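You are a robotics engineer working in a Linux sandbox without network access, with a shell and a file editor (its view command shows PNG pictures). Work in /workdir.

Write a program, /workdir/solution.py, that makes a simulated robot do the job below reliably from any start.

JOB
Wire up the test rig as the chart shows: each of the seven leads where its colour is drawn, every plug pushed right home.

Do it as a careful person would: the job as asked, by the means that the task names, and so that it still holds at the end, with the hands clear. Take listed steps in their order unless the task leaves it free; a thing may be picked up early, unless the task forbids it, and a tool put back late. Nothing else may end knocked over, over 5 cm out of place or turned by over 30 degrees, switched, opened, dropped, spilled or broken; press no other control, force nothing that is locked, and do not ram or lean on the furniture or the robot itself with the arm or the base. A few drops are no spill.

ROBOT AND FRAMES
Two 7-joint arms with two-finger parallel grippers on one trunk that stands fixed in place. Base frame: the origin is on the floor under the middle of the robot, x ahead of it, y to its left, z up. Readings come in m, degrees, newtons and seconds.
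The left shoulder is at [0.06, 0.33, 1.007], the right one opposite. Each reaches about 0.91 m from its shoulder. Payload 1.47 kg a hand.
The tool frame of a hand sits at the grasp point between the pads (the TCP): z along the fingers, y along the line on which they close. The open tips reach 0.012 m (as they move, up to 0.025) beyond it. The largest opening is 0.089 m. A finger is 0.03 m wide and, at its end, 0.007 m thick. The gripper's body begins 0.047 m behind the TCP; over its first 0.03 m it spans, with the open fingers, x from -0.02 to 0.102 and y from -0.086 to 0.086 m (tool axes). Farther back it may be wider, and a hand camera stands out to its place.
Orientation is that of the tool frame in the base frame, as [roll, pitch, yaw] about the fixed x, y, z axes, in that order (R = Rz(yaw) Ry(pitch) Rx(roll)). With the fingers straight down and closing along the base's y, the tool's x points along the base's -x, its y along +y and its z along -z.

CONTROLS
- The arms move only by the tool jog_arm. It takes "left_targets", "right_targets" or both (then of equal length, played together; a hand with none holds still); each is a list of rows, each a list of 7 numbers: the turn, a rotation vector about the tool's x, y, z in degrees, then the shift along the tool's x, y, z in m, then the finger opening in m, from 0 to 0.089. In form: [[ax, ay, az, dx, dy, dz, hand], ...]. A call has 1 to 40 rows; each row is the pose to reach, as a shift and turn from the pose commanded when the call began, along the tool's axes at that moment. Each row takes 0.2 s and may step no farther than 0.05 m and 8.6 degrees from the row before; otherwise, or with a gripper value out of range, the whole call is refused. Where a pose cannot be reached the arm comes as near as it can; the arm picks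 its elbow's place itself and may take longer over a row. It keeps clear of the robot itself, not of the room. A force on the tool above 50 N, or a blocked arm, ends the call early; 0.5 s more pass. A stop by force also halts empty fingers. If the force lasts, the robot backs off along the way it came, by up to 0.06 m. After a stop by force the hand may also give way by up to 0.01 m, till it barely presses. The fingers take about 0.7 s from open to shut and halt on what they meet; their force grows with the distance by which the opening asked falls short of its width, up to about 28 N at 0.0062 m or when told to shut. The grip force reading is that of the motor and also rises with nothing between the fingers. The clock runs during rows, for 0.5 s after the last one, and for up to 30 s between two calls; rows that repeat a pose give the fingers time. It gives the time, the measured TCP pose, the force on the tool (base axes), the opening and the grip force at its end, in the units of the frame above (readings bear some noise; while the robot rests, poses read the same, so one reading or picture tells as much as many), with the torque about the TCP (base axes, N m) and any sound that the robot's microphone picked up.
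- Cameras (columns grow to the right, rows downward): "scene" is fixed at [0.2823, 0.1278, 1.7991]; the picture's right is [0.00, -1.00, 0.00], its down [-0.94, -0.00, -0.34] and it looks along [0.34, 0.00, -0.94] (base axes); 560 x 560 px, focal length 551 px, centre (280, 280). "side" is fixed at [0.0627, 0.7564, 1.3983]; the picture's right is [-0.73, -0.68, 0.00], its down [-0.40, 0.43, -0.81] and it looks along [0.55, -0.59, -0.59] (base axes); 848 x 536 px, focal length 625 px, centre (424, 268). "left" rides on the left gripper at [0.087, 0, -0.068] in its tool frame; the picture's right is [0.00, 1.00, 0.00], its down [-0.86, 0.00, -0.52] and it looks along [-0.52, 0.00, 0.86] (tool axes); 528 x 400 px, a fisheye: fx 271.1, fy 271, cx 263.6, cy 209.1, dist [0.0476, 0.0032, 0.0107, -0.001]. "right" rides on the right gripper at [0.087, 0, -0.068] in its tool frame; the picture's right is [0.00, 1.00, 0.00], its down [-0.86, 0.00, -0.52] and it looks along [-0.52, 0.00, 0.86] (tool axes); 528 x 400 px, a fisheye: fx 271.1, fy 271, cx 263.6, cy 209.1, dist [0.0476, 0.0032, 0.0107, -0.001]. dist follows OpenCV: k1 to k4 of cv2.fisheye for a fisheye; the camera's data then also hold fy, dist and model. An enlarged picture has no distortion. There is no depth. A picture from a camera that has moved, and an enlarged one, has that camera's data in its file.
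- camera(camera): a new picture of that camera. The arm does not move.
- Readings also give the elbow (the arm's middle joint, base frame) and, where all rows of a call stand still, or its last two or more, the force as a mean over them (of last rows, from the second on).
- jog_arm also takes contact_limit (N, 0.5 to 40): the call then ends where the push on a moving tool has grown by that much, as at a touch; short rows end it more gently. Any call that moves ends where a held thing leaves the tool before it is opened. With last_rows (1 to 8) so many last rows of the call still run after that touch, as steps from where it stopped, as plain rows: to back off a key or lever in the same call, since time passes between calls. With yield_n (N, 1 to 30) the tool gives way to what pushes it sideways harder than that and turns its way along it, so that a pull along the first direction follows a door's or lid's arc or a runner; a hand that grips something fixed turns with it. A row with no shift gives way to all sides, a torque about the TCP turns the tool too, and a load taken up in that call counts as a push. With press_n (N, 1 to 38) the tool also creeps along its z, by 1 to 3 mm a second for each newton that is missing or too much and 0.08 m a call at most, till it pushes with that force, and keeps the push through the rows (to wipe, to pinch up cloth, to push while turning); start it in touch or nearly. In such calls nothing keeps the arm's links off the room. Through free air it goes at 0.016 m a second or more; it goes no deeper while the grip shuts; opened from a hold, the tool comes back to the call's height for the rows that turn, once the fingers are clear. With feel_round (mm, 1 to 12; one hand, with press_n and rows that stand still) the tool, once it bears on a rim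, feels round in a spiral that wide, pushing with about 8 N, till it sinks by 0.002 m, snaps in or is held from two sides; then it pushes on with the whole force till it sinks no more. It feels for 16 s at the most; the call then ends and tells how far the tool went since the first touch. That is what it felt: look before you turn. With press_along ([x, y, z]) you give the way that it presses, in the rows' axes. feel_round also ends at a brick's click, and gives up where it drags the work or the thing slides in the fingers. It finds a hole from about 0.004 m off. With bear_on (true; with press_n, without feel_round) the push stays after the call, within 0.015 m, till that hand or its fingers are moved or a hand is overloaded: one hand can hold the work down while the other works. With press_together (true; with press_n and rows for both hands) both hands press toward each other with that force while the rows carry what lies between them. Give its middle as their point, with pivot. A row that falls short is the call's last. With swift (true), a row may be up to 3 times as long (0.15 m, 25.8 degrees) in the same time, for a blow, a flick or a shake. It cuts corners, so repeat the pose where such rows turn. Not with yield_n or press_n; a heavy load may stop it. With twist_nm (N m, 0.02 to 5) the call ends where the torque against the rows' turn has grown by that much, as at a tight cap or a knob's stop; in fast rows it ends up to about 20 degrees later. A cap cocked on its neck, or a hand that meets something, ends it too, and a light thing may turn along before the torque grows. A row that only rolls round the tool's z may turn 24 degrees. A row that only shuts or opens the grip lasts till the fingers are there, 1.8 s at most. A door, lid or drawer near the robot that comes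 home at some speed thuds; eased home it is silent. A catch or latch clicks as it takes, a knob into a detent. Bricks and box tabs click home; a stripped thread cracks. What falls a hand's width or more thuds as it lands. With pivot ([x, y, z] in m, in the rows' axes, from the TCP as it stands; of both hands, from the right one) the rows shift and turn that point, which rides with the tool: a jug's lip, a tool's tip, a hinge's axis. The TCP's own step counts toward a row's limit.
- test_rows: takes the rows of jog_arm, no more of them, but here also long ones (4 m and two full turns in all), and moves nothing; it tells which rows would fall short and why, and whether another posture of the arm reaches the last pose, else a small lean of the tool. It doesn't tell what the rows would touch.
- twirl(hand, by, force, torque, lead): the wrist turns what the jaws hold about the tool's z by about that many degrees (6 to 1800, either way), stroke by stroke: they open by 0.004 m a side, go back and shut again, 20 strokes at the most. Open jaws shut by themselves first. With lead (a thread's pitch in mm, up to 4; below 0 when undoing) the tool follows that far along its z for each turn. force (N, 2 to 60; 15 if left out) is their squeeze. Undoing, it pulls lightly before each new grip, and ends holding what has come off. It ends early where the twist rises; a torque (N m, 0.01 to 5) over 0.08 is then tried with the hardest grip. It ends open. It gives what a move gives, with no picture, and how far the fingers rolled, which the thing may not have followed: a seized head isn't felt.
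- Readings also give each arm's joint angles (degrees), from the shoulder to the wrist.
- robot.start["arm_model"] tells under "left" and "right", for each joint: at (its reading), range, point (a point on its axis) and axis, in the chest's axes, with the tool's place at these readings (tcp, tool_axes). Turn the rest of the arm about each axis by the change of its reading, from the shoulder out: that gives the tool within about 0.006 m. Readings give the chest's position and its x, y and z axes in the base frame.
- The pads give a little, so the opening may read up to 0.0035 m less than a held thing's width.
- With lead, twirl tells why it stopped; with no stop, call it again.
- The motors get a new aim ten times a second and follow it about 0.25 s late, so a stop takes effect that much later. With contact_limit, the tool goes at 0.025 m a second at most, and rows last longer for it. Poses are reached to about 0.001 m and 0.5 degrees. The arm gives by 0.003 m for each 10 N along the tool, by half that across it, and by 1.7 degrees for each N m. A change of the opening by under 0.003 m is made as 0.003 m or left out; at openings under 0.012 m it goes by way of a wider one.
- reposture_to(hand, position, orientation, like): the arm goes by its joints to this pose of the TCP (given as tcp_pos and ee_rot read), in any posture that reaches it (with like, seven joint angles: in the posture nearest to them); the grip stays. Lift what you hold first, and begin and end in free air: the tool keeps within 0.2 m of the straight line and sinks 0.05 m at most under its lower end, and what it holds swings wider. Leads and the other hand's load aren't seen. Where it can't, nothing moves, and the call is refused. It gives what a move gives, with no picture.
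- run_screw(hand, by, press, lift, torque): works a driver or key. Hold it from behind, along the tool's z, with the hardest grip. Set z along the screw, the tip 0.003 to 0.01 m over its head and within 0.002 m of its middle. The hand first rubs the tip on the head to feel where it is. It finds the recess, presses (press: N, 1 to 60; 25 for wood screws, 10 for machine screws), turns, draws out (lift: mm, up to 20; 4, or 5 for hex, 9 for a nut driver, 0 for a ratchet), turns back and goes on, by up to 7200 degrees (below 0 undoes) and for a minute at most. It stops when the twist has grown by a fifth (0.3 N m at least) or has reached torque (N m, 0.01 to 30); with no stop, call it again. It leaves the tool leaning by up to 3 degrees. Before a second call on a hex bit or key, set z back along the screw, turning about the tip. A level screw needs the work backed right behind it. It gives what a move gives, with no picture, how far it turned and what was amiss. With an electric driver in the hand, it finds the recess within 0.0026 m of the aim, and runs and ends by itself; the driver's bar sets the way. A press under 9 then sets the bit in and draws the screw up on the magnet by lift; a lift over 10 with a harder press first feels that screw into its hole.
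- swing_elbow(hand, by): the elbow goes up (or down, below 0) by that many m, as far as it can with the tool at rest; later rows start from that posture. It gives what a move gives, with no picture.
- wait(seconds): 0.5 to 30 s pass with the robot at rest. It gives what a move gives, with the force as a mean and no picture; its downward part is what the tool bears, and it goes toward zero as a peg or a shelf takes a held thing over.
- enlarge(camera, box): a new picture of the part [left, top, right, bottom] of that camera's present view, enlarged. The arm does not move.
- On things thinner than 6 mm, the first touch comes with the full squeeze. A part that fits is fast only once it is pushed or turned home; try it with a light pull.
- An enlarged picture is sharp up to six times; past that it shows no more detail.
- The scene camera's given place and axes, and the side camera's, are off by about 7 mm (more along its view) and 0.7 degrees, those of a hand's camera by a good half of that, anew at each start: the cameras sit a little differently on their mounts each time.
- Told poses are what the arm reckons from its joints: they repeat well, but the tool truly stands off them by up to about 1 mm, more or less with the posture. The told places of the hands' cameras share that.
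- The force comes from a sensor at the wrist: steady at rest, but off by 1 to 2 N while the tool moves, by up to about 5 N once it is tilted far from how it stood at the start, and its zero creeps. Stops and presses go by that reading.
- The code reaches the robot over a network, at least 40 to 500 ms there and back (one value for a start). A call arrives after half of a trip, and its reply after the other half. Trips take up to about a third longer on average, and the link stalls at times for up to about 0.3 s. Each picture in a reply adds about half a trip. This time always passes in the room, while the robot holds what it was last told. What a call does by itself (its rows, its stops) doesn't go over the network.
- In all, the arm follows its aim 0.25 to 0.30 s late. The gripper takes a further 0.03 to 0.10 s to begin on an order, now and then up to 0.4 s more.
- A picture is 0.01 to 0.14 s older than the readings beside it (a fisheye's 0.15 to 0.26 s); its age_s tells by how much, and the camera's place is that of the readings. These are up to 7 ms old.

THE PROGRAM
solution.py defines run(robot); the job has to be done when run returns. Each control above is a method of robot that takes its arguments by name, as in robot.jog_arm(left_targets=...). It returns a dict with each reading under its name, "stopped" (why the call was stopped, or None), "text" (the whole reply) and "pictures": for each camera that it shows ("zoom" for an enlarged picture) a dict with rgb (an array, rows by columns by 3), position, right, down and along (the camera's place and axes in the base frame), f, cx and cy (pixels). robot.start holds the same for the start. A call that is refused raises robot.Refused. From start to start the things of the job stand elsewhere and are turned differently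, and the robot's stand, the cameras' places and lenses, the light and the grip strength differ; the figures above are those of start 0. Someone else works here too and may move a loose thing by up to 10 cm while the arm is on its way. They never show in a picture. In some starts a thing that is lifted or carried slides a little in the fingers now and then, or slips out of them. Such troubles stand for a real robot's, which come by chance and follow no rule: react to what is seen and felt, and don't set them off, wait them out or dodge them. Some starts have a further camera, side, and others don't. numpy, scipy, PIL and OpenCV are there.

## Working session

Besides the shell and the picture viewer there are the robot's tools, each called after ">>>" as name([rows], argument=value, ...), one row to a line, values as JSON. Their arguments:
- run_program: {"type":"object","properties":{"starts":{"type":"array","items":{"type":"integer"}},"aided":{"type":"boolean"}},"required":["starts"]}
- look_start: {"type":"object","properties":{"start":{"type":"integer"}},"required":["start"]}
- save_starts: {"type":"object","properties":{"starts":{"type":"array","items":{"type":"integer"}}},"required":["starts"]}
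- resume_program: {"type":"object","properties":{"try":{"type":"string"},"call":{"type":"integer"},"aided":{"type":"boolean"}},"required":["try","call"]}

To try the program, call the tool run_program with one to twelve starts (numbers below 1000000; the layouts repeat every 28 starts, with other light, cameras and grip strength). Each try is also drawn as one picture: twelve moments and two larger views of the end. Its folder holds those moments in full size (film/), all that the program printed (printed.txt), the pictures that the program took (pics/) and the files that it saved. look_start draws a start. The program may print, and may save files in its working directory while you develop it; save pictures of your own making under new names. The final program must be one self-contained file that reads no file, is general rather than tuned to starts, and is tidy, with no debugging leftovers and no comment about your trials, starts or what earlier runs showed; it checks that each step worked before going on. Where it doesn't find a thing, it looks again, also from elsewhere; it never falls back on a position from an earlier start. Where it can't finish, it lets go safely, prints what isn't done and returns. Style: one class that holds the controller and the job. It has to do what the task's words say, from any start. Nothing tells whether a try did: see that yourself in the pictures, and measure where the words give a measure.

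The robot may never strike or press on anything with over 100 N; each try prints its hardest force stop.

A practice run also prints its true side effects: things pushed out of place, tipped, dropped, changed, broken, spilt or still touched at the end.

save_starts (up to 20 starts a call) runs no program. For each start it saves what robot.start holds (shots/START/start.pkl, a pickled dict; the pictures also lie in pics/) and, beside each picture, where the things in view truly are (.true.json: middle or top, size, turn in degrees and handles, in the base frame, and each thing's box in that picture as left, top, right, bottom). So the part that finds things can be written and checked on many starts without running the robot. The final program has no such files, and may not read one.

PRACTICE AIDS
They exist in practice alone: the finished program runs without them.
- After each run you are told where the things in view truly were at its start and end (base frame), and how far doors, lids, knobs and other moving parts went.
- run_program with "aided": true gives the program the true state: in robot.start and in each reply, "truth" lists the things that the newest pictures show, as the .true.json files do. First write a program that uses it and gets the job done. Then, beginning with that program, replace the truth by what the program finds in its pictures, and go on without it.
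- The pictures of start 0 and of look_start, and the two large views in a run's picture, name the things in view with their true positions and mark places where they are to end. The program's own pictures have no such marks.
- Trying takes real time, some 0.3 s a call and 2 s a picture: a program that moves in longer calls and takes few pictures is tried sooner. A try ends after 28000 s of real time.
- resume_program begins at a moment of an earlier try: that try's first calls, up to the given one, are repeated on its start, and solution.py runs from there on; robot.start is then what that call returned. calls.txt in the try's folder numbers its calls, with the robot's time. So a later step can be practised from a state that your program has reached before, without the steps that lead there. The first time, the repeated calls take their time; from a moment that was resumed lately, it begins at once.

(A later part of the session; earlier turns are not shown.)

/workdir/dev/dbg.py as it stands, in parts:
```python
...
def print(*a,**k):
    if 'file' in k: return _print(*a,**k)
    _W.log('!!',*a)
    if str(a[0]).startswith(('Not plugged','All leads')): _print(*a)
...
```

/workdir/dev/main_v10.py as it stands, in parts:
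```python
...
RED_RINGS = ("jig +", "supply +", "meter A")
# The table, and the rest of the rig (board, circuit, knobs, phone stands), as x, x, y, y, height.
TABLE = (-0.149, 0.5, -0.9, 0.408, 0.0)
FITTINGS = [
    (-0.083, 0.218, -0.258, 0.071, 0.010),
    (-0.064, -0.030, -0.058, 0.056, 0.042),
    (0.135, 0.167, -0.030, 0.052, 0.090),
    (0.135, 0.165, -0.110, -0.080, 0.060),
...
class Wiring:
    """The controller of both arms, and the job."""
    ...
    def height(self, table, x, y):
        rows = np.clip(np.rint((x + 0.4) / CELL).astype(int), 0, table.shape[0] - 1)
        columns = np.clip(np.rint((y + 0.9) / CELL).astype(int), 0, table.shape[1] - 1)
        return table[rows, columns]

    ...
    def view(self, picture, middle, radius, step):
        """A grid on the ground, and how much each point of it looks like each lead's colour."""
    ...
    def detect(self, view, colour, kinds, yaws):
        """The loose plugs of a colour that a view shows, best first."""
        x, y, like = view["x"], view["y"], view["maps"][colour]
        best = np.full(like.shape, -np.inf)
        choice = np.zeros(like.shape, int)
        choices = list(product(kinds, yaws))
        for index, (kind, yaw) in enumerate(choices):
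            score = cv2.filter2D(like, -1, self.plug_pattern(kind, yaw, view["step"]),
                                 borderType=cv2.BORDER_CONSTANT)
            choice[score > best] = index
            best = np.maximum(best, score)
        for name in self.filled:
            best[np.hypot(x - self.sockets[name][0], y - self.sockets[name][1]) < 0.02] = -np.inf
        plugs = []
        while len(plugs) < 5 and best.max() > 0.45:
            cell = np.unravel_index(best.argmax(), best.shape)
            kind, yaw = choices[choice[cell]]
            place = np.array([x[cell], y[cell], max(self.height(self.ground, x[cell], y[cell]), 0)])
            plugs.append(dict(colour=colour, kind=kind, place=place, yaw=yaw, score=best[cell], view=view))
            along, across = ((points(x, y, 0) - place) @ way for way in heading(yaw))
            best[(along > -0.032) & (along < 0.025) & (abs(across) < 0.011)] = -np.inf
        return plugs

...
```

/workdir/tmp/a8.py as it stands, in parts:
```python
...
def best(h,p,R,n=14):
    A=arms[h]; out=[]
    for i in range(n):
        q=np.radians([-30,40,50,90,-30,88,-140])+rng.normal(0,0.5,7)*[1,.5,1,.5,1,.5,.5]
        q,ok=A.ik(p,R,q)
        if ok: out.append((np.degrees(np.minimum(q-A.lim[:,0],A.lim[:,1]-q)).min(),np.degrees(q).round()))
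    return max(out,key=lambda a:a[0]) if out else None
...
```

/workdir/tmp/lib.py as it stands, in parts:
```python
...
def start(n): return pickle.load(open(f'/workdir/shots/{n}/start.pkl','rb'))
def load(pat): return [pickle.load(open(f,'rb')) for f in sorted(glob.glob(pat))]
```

View /workdir/runs/052_start98/film.png

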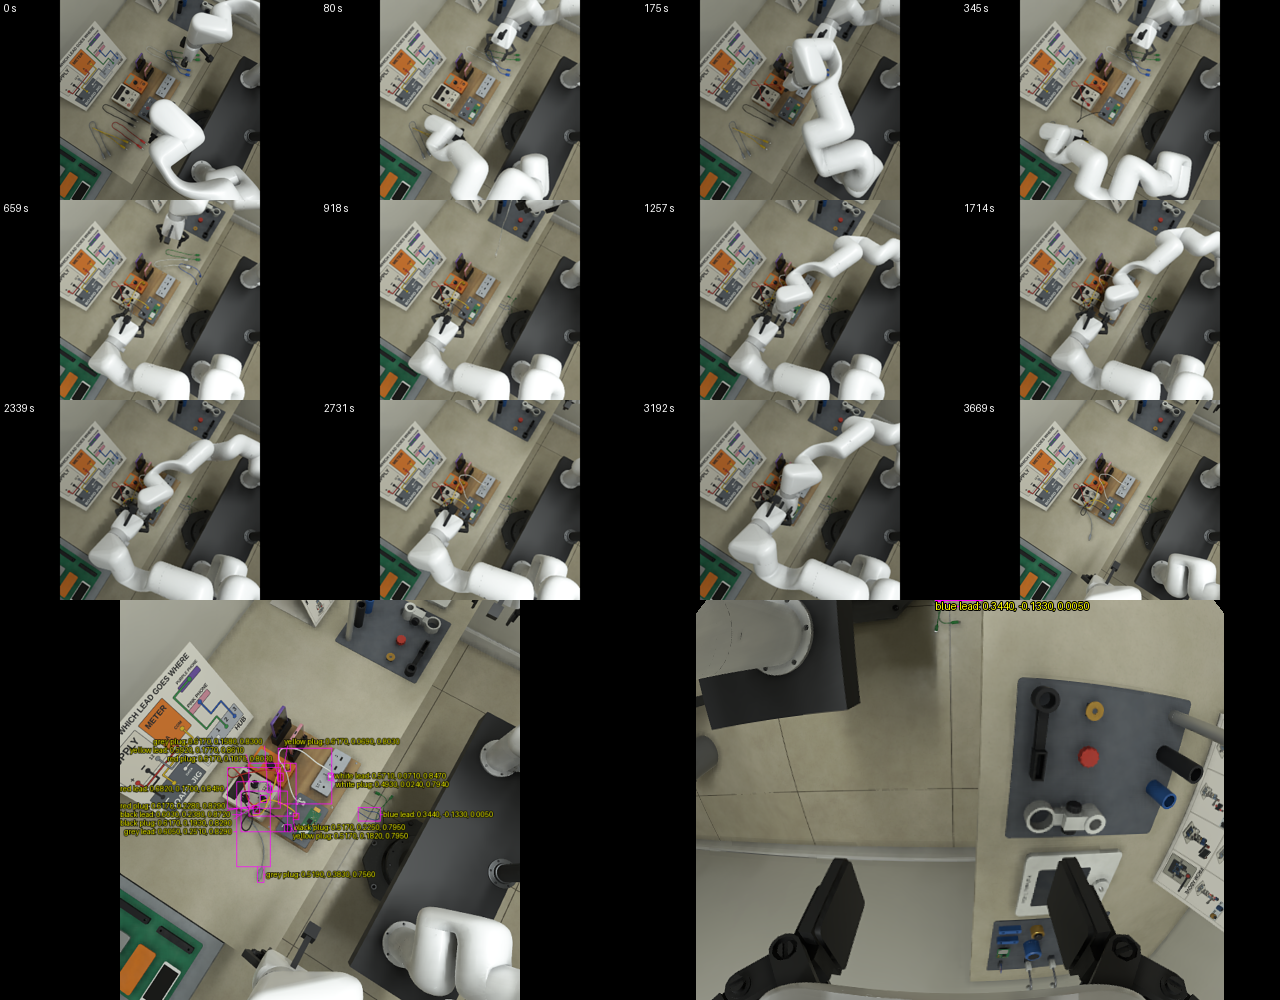

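View /workdir/runs/052_start106/film.png

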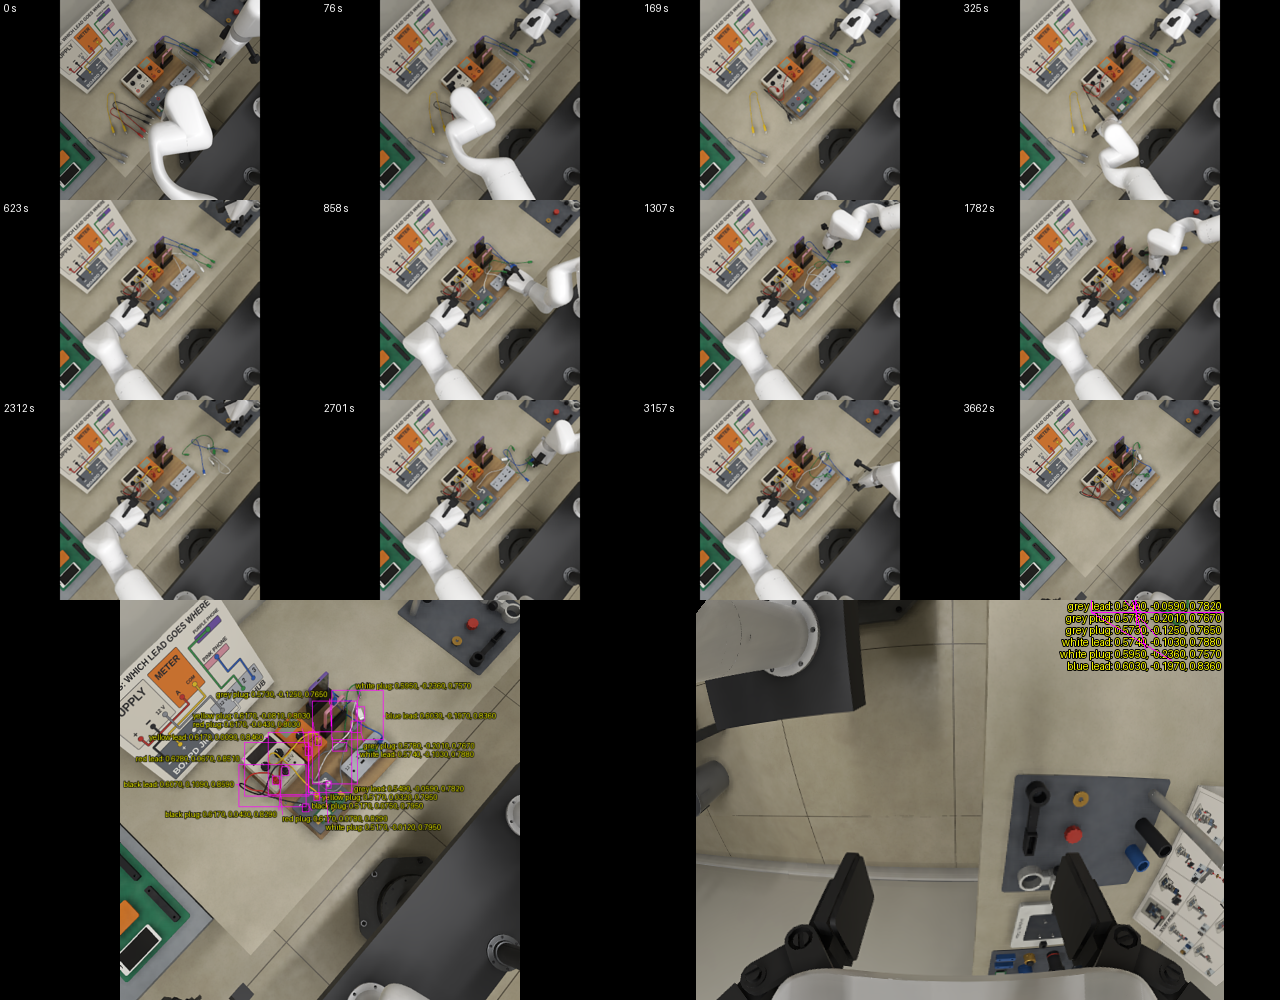

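```bash
cd /workdir && python3 - <<'EOF'
import cv2,numpy as np,os
rows=[]
for s in (96,97,99,100,101,102,103,104,105,107):
    t=[]
    for n in ('pink_phone','purple_phone','hub_3','hub_2'):
        p=f'runs/052_start{s}/insp_{n}.png'
        im=cv2.resize(cv2.imread(p),(240,240),interpolation=cv2.INTER_AREA) if os.path.exists(p) else np.zeros((240,240,3),np.uint8)
        cv2.putText(im,f'{s} {n}',(2,14),0,0.5,(0,0,255),2); t.append(im)
    rows.append(np.hstack(t))
cv2.imwrite('tmp/m.png',np.hstack([np.vstack(rows[:5]),np.vstack(rows[5:])]))
t=[]
for n in ('476_right','491_right','505_right','523_right','534_zoom','558_right','589_right','596_right','599_zoom','620_zoom','641_zoom','686_zoom'):
    im=cv2.resize(cv2.imread(f'runs/052_start98/pics/{n}.png'),(440,340)); cv2.putText(im,n,(2,16),0,0.6,(0,0,255),2); t.append(im)
cv2.imwrite('tmp/m1.png',np.vstack([np.hstack(t[i:i+4]) for i in (0,4,8)]))
EOF
```

```text
(no output)
```

View /workdir/tmp/m.png

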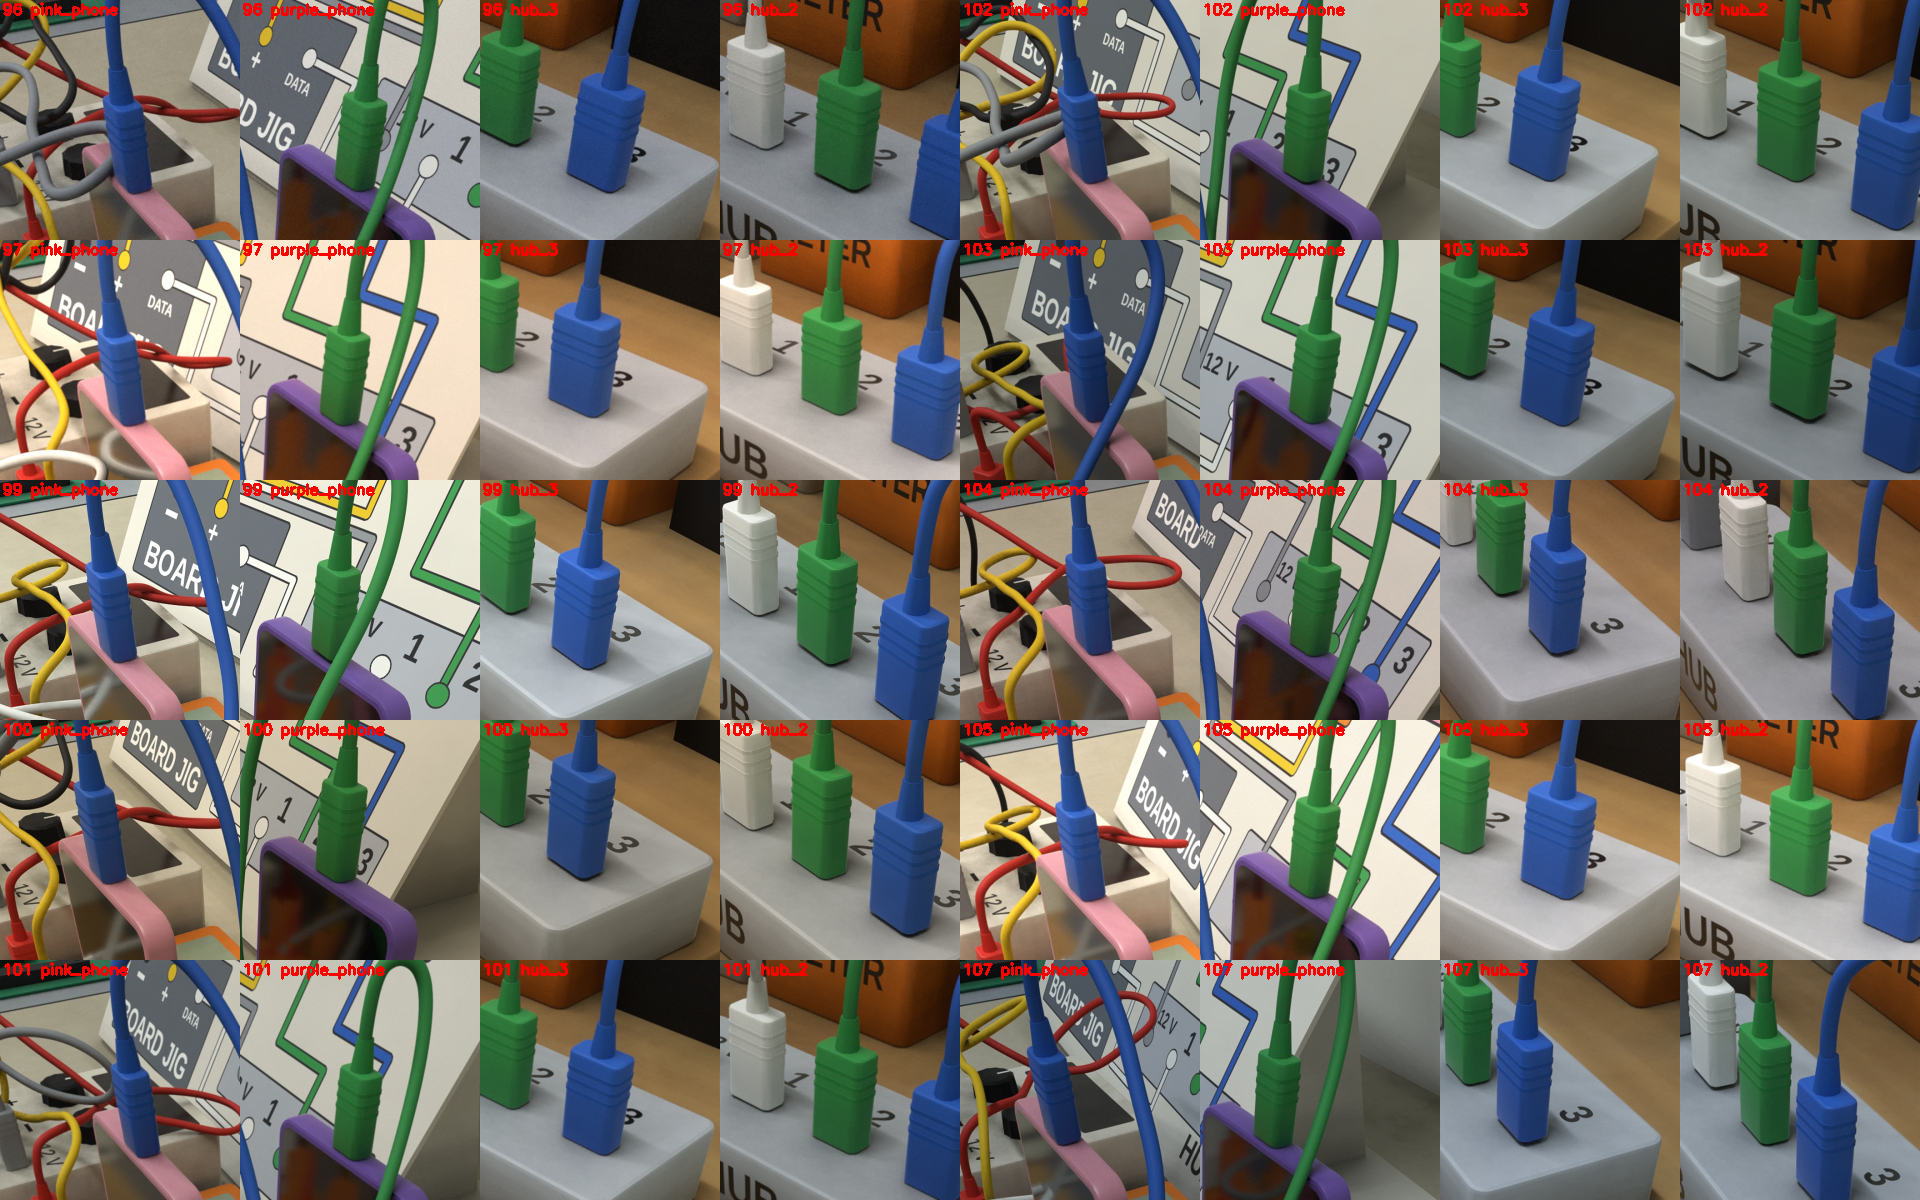

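View /workdir/tmp/m1.png

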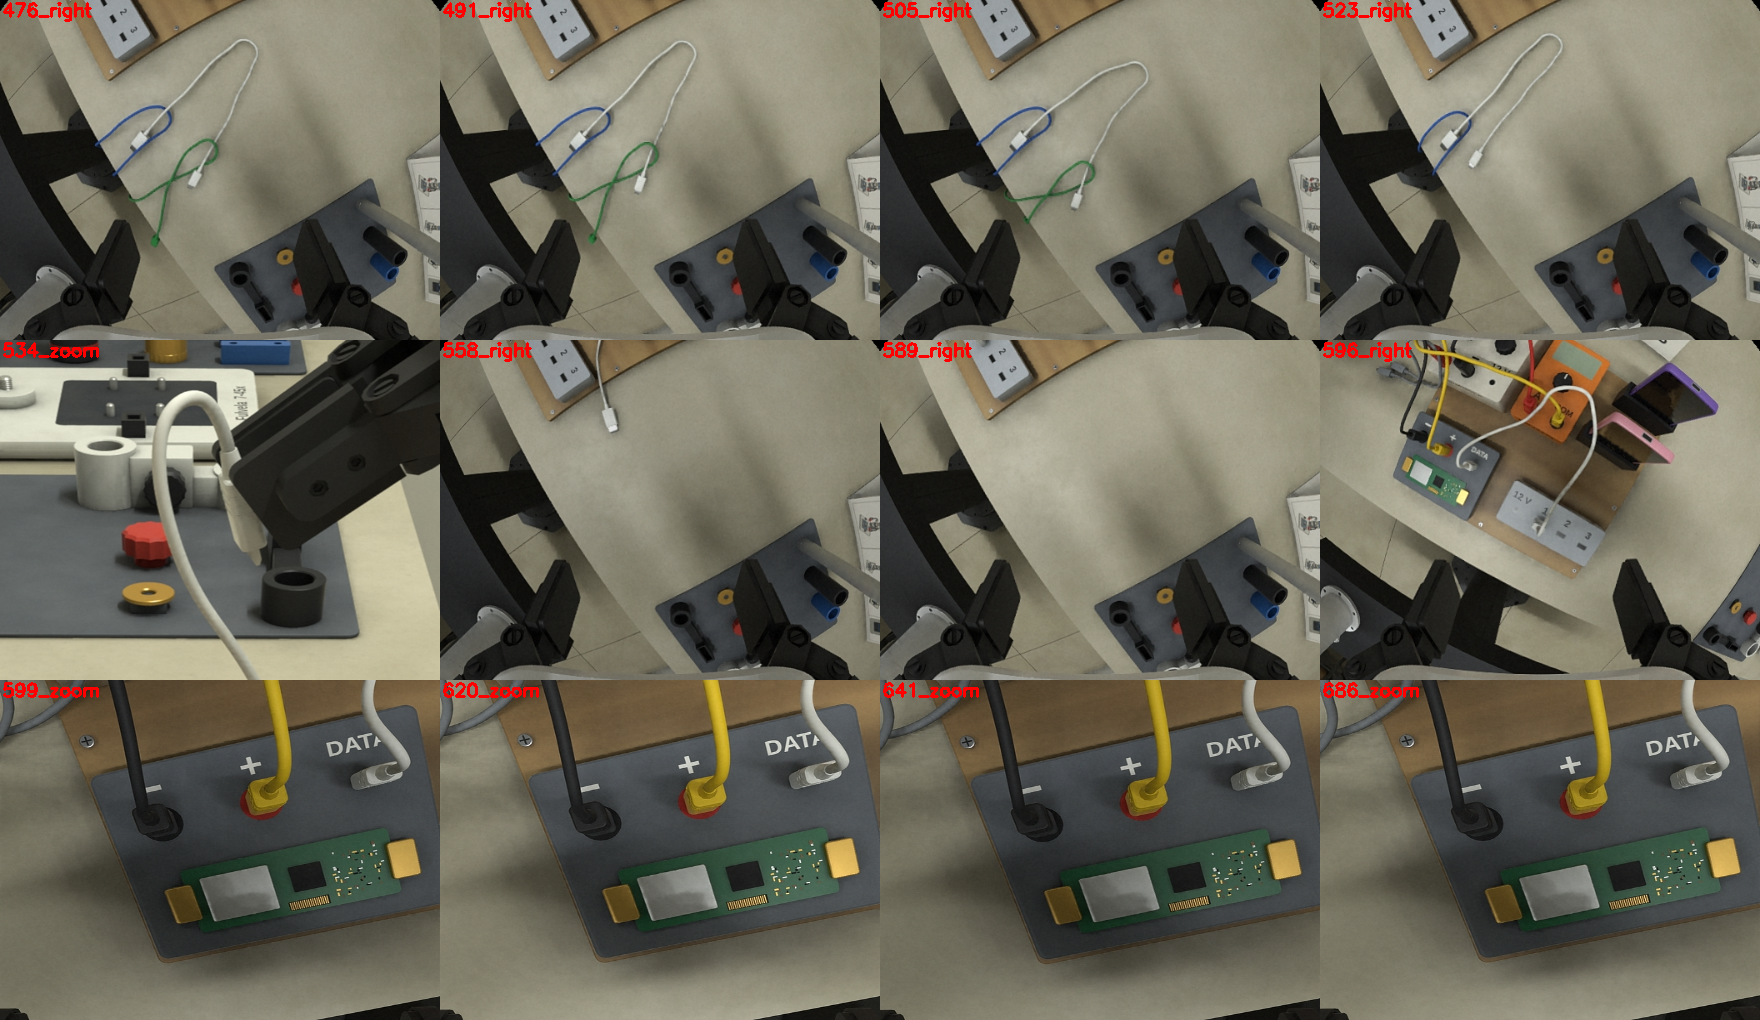

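```bash
cd /workdir && python3 - <<'EOF'
s=open('dev/main_v10.py').read()
def rep(a,b):
    global s
    assert s.count(a)==1,a
    s=s.replace(a,b)
rep('''# The table, and the rest of the rig (board, circuit, knobs, phone stands), as x, x, y, y, height.
TABLE = (-0.149, 0.5, -0.9, 0.408, 0.0)
FITTINGS = [
    (-0.083, 0.218, -0.258, 0.071, 0.010),
    (-0.064, -0.030, -0.058, 0.056, 0.042),
''','''# The table, and the rest of the rig (circuit, board, knobs, phone stands), as x, x, y, y, height.
TABLE = (-0.149, 0.5, -0.9, 0.408, 0.0)
CIRCUIT = (-0.064, -0.030, -0.058, 0.056, 0.042)
FITTINGS = [
    CIRCUIT,
    (-0.083, 0.218, -0.258, 0.071, 0.010),
''')
rep('''            best[np.hypot(x - self.sockets[name][0], y - self.sockets[name][1]) < 0.02] = -np.inf
''','''            best[np.hypot(x - self.sockets[name][0], y - self.sockets[name][1]) < 0.02] = -np.inf
        if colour == "green":
            # The jig's circuit is green, too.
            x0, x1, y0, y1, _ = CIRCUIT
            best[(x > x0 - 0.01) & (x < x1 + 0.01) & (y > y0 - 0.01) & (y < y1 + 0.01)] = -np.inf
''')
open('dev/main_v11.py','w').write(s)
EOF
diff dev/main_v10.py dev/main_v11.py; grep -n FITTINGS dev/main_v11.py; sed -n '/def view/,/shown &= ~self/p' dev/main_v11.py
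cat > tmp/t20.py <<'EOF'
import sys, json, glob, os, pickle, types, cv2, numpy as np
from multiprocessing import Pool
sys.path.insert(0, 'dev')
import main_v10 as old, main_v11 as new
cv2.setNumThreads(1)
st = pickle.load(open('shots/0/start.pkl', 'rb'))
ORIGIN = {98: (0.517, 0.182), 97: (0.567, 0.082), 99: (0.517, 0.032), 104: (0.467, 0.182)}
def job(a):
    s, p = a
    pic = json.load(open(p[:-4] + '.json'))
    pic = {k: np.array(v) if isinstance(v, list) else v for k, v in pic.items()}
    pic.update(rgb=cv2.imread(p)[..., ::-1].copy(), hand='right', pose=np.array([0, 0, 3., 0, 0, 0]), gap=0.089)
    out = []
    for m in (old, new):
        w = m.Wiring(types.SimpleNamespace(start=st)); w.origin = np.array([*ORIGIN[s], 0.75])
        eye = pic['position'] - w.origin
        target = eye + pic['along'] * (eye[2] - 0.02) / -pic['along'][2]; target[2] = 0
        zoom = 'zoom' in p
        v = w.view(pic, target, 0.08 if zoom else 0.24, 0.0005 if zoom else 0.001)
        r = w.detect(v, 'green', ['A', 'C', 'A on edge', 'C on edge'], range(0, 360, 10))
        out.append([(*(int(round(c * 1e3)) for c in q['place'][:2]), round(float(q['score']), 2)) for q in r])
    return s, os.path.basename(p), out
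a, b = (m.Wiring(types.SimpleNamespace(start=st)) for m in (old, new))
print('height maps equal:', all((getattr(a, k) == getattr(b, k)).all() for k in ('ground', 'solid', 'padded')))
jobs = [(98, f'runs/052_start98/pics/{n}.png') for n in ('593_right', '596_right', '599_zoom', '617_right', '620_zoom', '658_right', '661_zoom', '664_zoom', '863_right', '866_zoom', '1009_right', '1012_zoom', '1541_right', '1544_zoom', '1547_zoom', '1550_zoom')]
for s in (97, 99, 104):
    jobs += [(s, p) for p in sorted(glob.glob(f'runs/052_start{s}/pics/*_right.png'))[1:6]]
with Pool(4) as pool:
    for s, n, (o, w) in pool.imap(job, jobs): print(s, n, 'same' if o == w else 'DIFF', o, '' if o == w else f'-> {w}', flush=True)
EOF
timeout 240 python3 tmp/t20.py
```

```text
72c72
< # The table, and the rest of the rig (board, circuit, knobs, phone stands), as x, x, y, y, height.
---
> # The table, and the rest of the rig (circuit, board, knobs, phone stands), as x, x, y, y, height.
73a74
> CIRCUIT = (-0.064, -0.030, -0.058, 0.056, 0.042)
74a76
>     CIRCUIT,
76d77
<     (-0.064, -0.030, -0.058, 0.056, 0.042),
678a680,683
>         if colour == "green":
>             # The jig's circuit is green, too.
>             x0, x1, y0, y1, _ = CIRCUIT
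>             best[(x > x0 - 0.01) & (x < x1 + 0.01) & (y > y0 - 0.01) & (y < y1 + 0.01)] = -np.inf
75:FITTINGS = [
219:        low = heights([TABLE, *FITTINGS, *(FACES[face] for face in BOXES)])
    def view(self, picture, middle, radius, step):
        """A grid on the ground, and how much each point of it looks like each lead's colour."""
        picture = self.placed(picture)
        x, y = mesh(middle[0] - radius, middle[0] + radius, middle[1] - radius, middle[1] + radius, step)
        ground = self.height(self.ground, x, y)
        where = points(x, y, np.maximum(ground, 0) + 0.008)
        rgb = sample(picture, where)
        shade = shades(rgb)
        shade[..., 1:] = cv2.GaussianBlur(shade[..., 1:], (0, 0), 1.0)
        shown = (rgb.sum(-1) > 0) & (ground >= 0) & (self.height(self.solid, x, y) < ground + 0.05)
        shown &= ~self.hidden(picture["position"], where, picture["pose"], picture["gap"])
height maps equal: True
98 593_right.png same [] 
98 596_right.png DIFF [(-29, 26, 0.53)] -> []
98 599_zoom.png DIFF [(-29, 33, 0.82), (-56, 33, 0.71), (-29, 0, 0.46)] -> []
98 617_right.png DIFF [(-29, 25, 0.53), (-49, -2, 0.46)] -> []
98 620_zoom.png DIFF [(-28, 33, 0.81), (-56, 33, 0.7)] -> []
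98 658_right.png DIFF [(-28, 26, 0.53), (-39, -2, 0.47)] -> []
98 661_zoom.png DIFF [(-28, 33, 0.8), (-56, 33, 0.7)] -> []
98 664_zoom.png DIFF [(-52, -25, 0.86), (-31, -29, 0.8), (-31, 30, 0.8), (-59, 30, 0.77), (-47, 7, 0.5)] -> []
98 863_right.png DIFF [(-29, 26, 0.54), (-31, -25, 0.45)] -> []
98 866_zoom.png DIFF [(-29, 33, 0.83), (-56, 33, 0.7), (-29, 0, 0.48)] -> []
98 1009_right.png DIFF [(-29, 25, 0.54), (-30, -27, 0.47)] -> []
98 1012_zoom.png DIFF [(-28, 33, 0.82), (-56, 33, 0.71), (-29, 0, 0.47)] -> []
98 1541_right.png DIFF [(-28, 26, 0.51), (-39, -2, 0.47), (-30, -27, 0.45)] -> []
98 1544_zoom.png DIFF [(-29, 33, 0.78), (-56, 33, 0.68)] -> []
98 1547_zoom.png DIFF [(-52, -25, 0.87), (-30, 30, 0.79), (-31, -29, 0.78), (-58, 30, 0.76), (-41, 3, 0.56)] -> []
98 1550_zoom.png DIFF [(-32, -31, 0.66), (-32, 1, 0.45)] -> []
97 305_right.png same [(40, -460, 0.98), (47, -428, 0.96)] 
97 323_right.png same [(39, -459, 0.98), (46, -427, 0.96)] 
97 354_right.png same [(40, -460, 0.97), (45, -427, 0.96)] 
97 387_right.png same [(46, -427, 0.97), (40, -460, 0.97)] 
97 419_right.png same [(25, -449, 0.96)] 
99 323_right.png same [(-51, -410, 1.14), (-43, -444, 1.08), (-20, -398, 0.55), (56, -414, 0.54), (141, -351, 0.54)] 
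99 353_right.png same [(-51, -410, 1.14), (-42, -444, 1.09), (-20, -399, 0.55), (-11, -435, 0.53), (142, -351, 0.53)] 
99 384_right.png same [(-51, -410, 1.14), (-43, -444, 1.07), (-20, -398, 0.55), (141, -351, 0.55), (58, -413, 0.52)] 
99 402_right.png same [(-95, -430, 1.13), (-43, -445, 1.12), (-65, -418, 0.55), (60, -405, 0.52), (87, -366, 0.52)] 
99 432_right.png same [(-40, -439, 1.12), (81, -236, 0.62), (85, -273, 0.52), (4, -359, 0.52), (-24, -410, 0.52)] 
104 287_right.png same [(-12, -476, 1.02), (-22, -508, 1.0), (19, -485, 0.46)] 
104 303_right.png same [(-12, -475, 1.02), (-23, -506, 1.01)] 
104 319_right.png same [(-13, -476, 1.02), (-23, -508, 1.0)] 
104 336_right.png same [(-12, -476, 1.01), (-23, -507, 1.0)] 
104 351_right.png same [(-13, -477, 1.03), (-23, -508, 1.01), (18, -486, 0.48)] 
```

```bash
cd /workdir && cp dev/main_v11.py dev/main.py && cp dev/main_v11.py solution.py && python3 -c "import solution; print(solution.run, solution.Wiring)" && grep -n -E "open\(|imwrite|pickle|truth|insp" solution.py; tail -4 solution.py
```

```text
<function run at 0x7f2dd5af8b80> <class 'solution.Wiring'>
262:            axes = [np.linspace(a, b, 2 + int(abs(b - a) / spacing)) for a, b in box]
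301:            poses += list(np.linspace(poses[-1], pose, int(np.ceil(count - 1e-6)) + 1)[1:])
378:            needed = 0.045 - min(self.clearance(pose, outline, table) for pose in np.linspace(*tops, 15))
380:            if all(self.in_reach(hand, pose, 0.015) for pose in np.linspace(*tops, 5)):
821:                passed = np.linspace(plug["place"], place, 12) - 0.012 * heading(plug["yaw"])[0]
861:                   for pose in np.linspace(grip, lead_in, 15))
879:            x, y, _ = (place + body[:, None] + np.linspace(0.3 * way, way, 5)).T


def run(robot):
    Wiring(robot).run()
```

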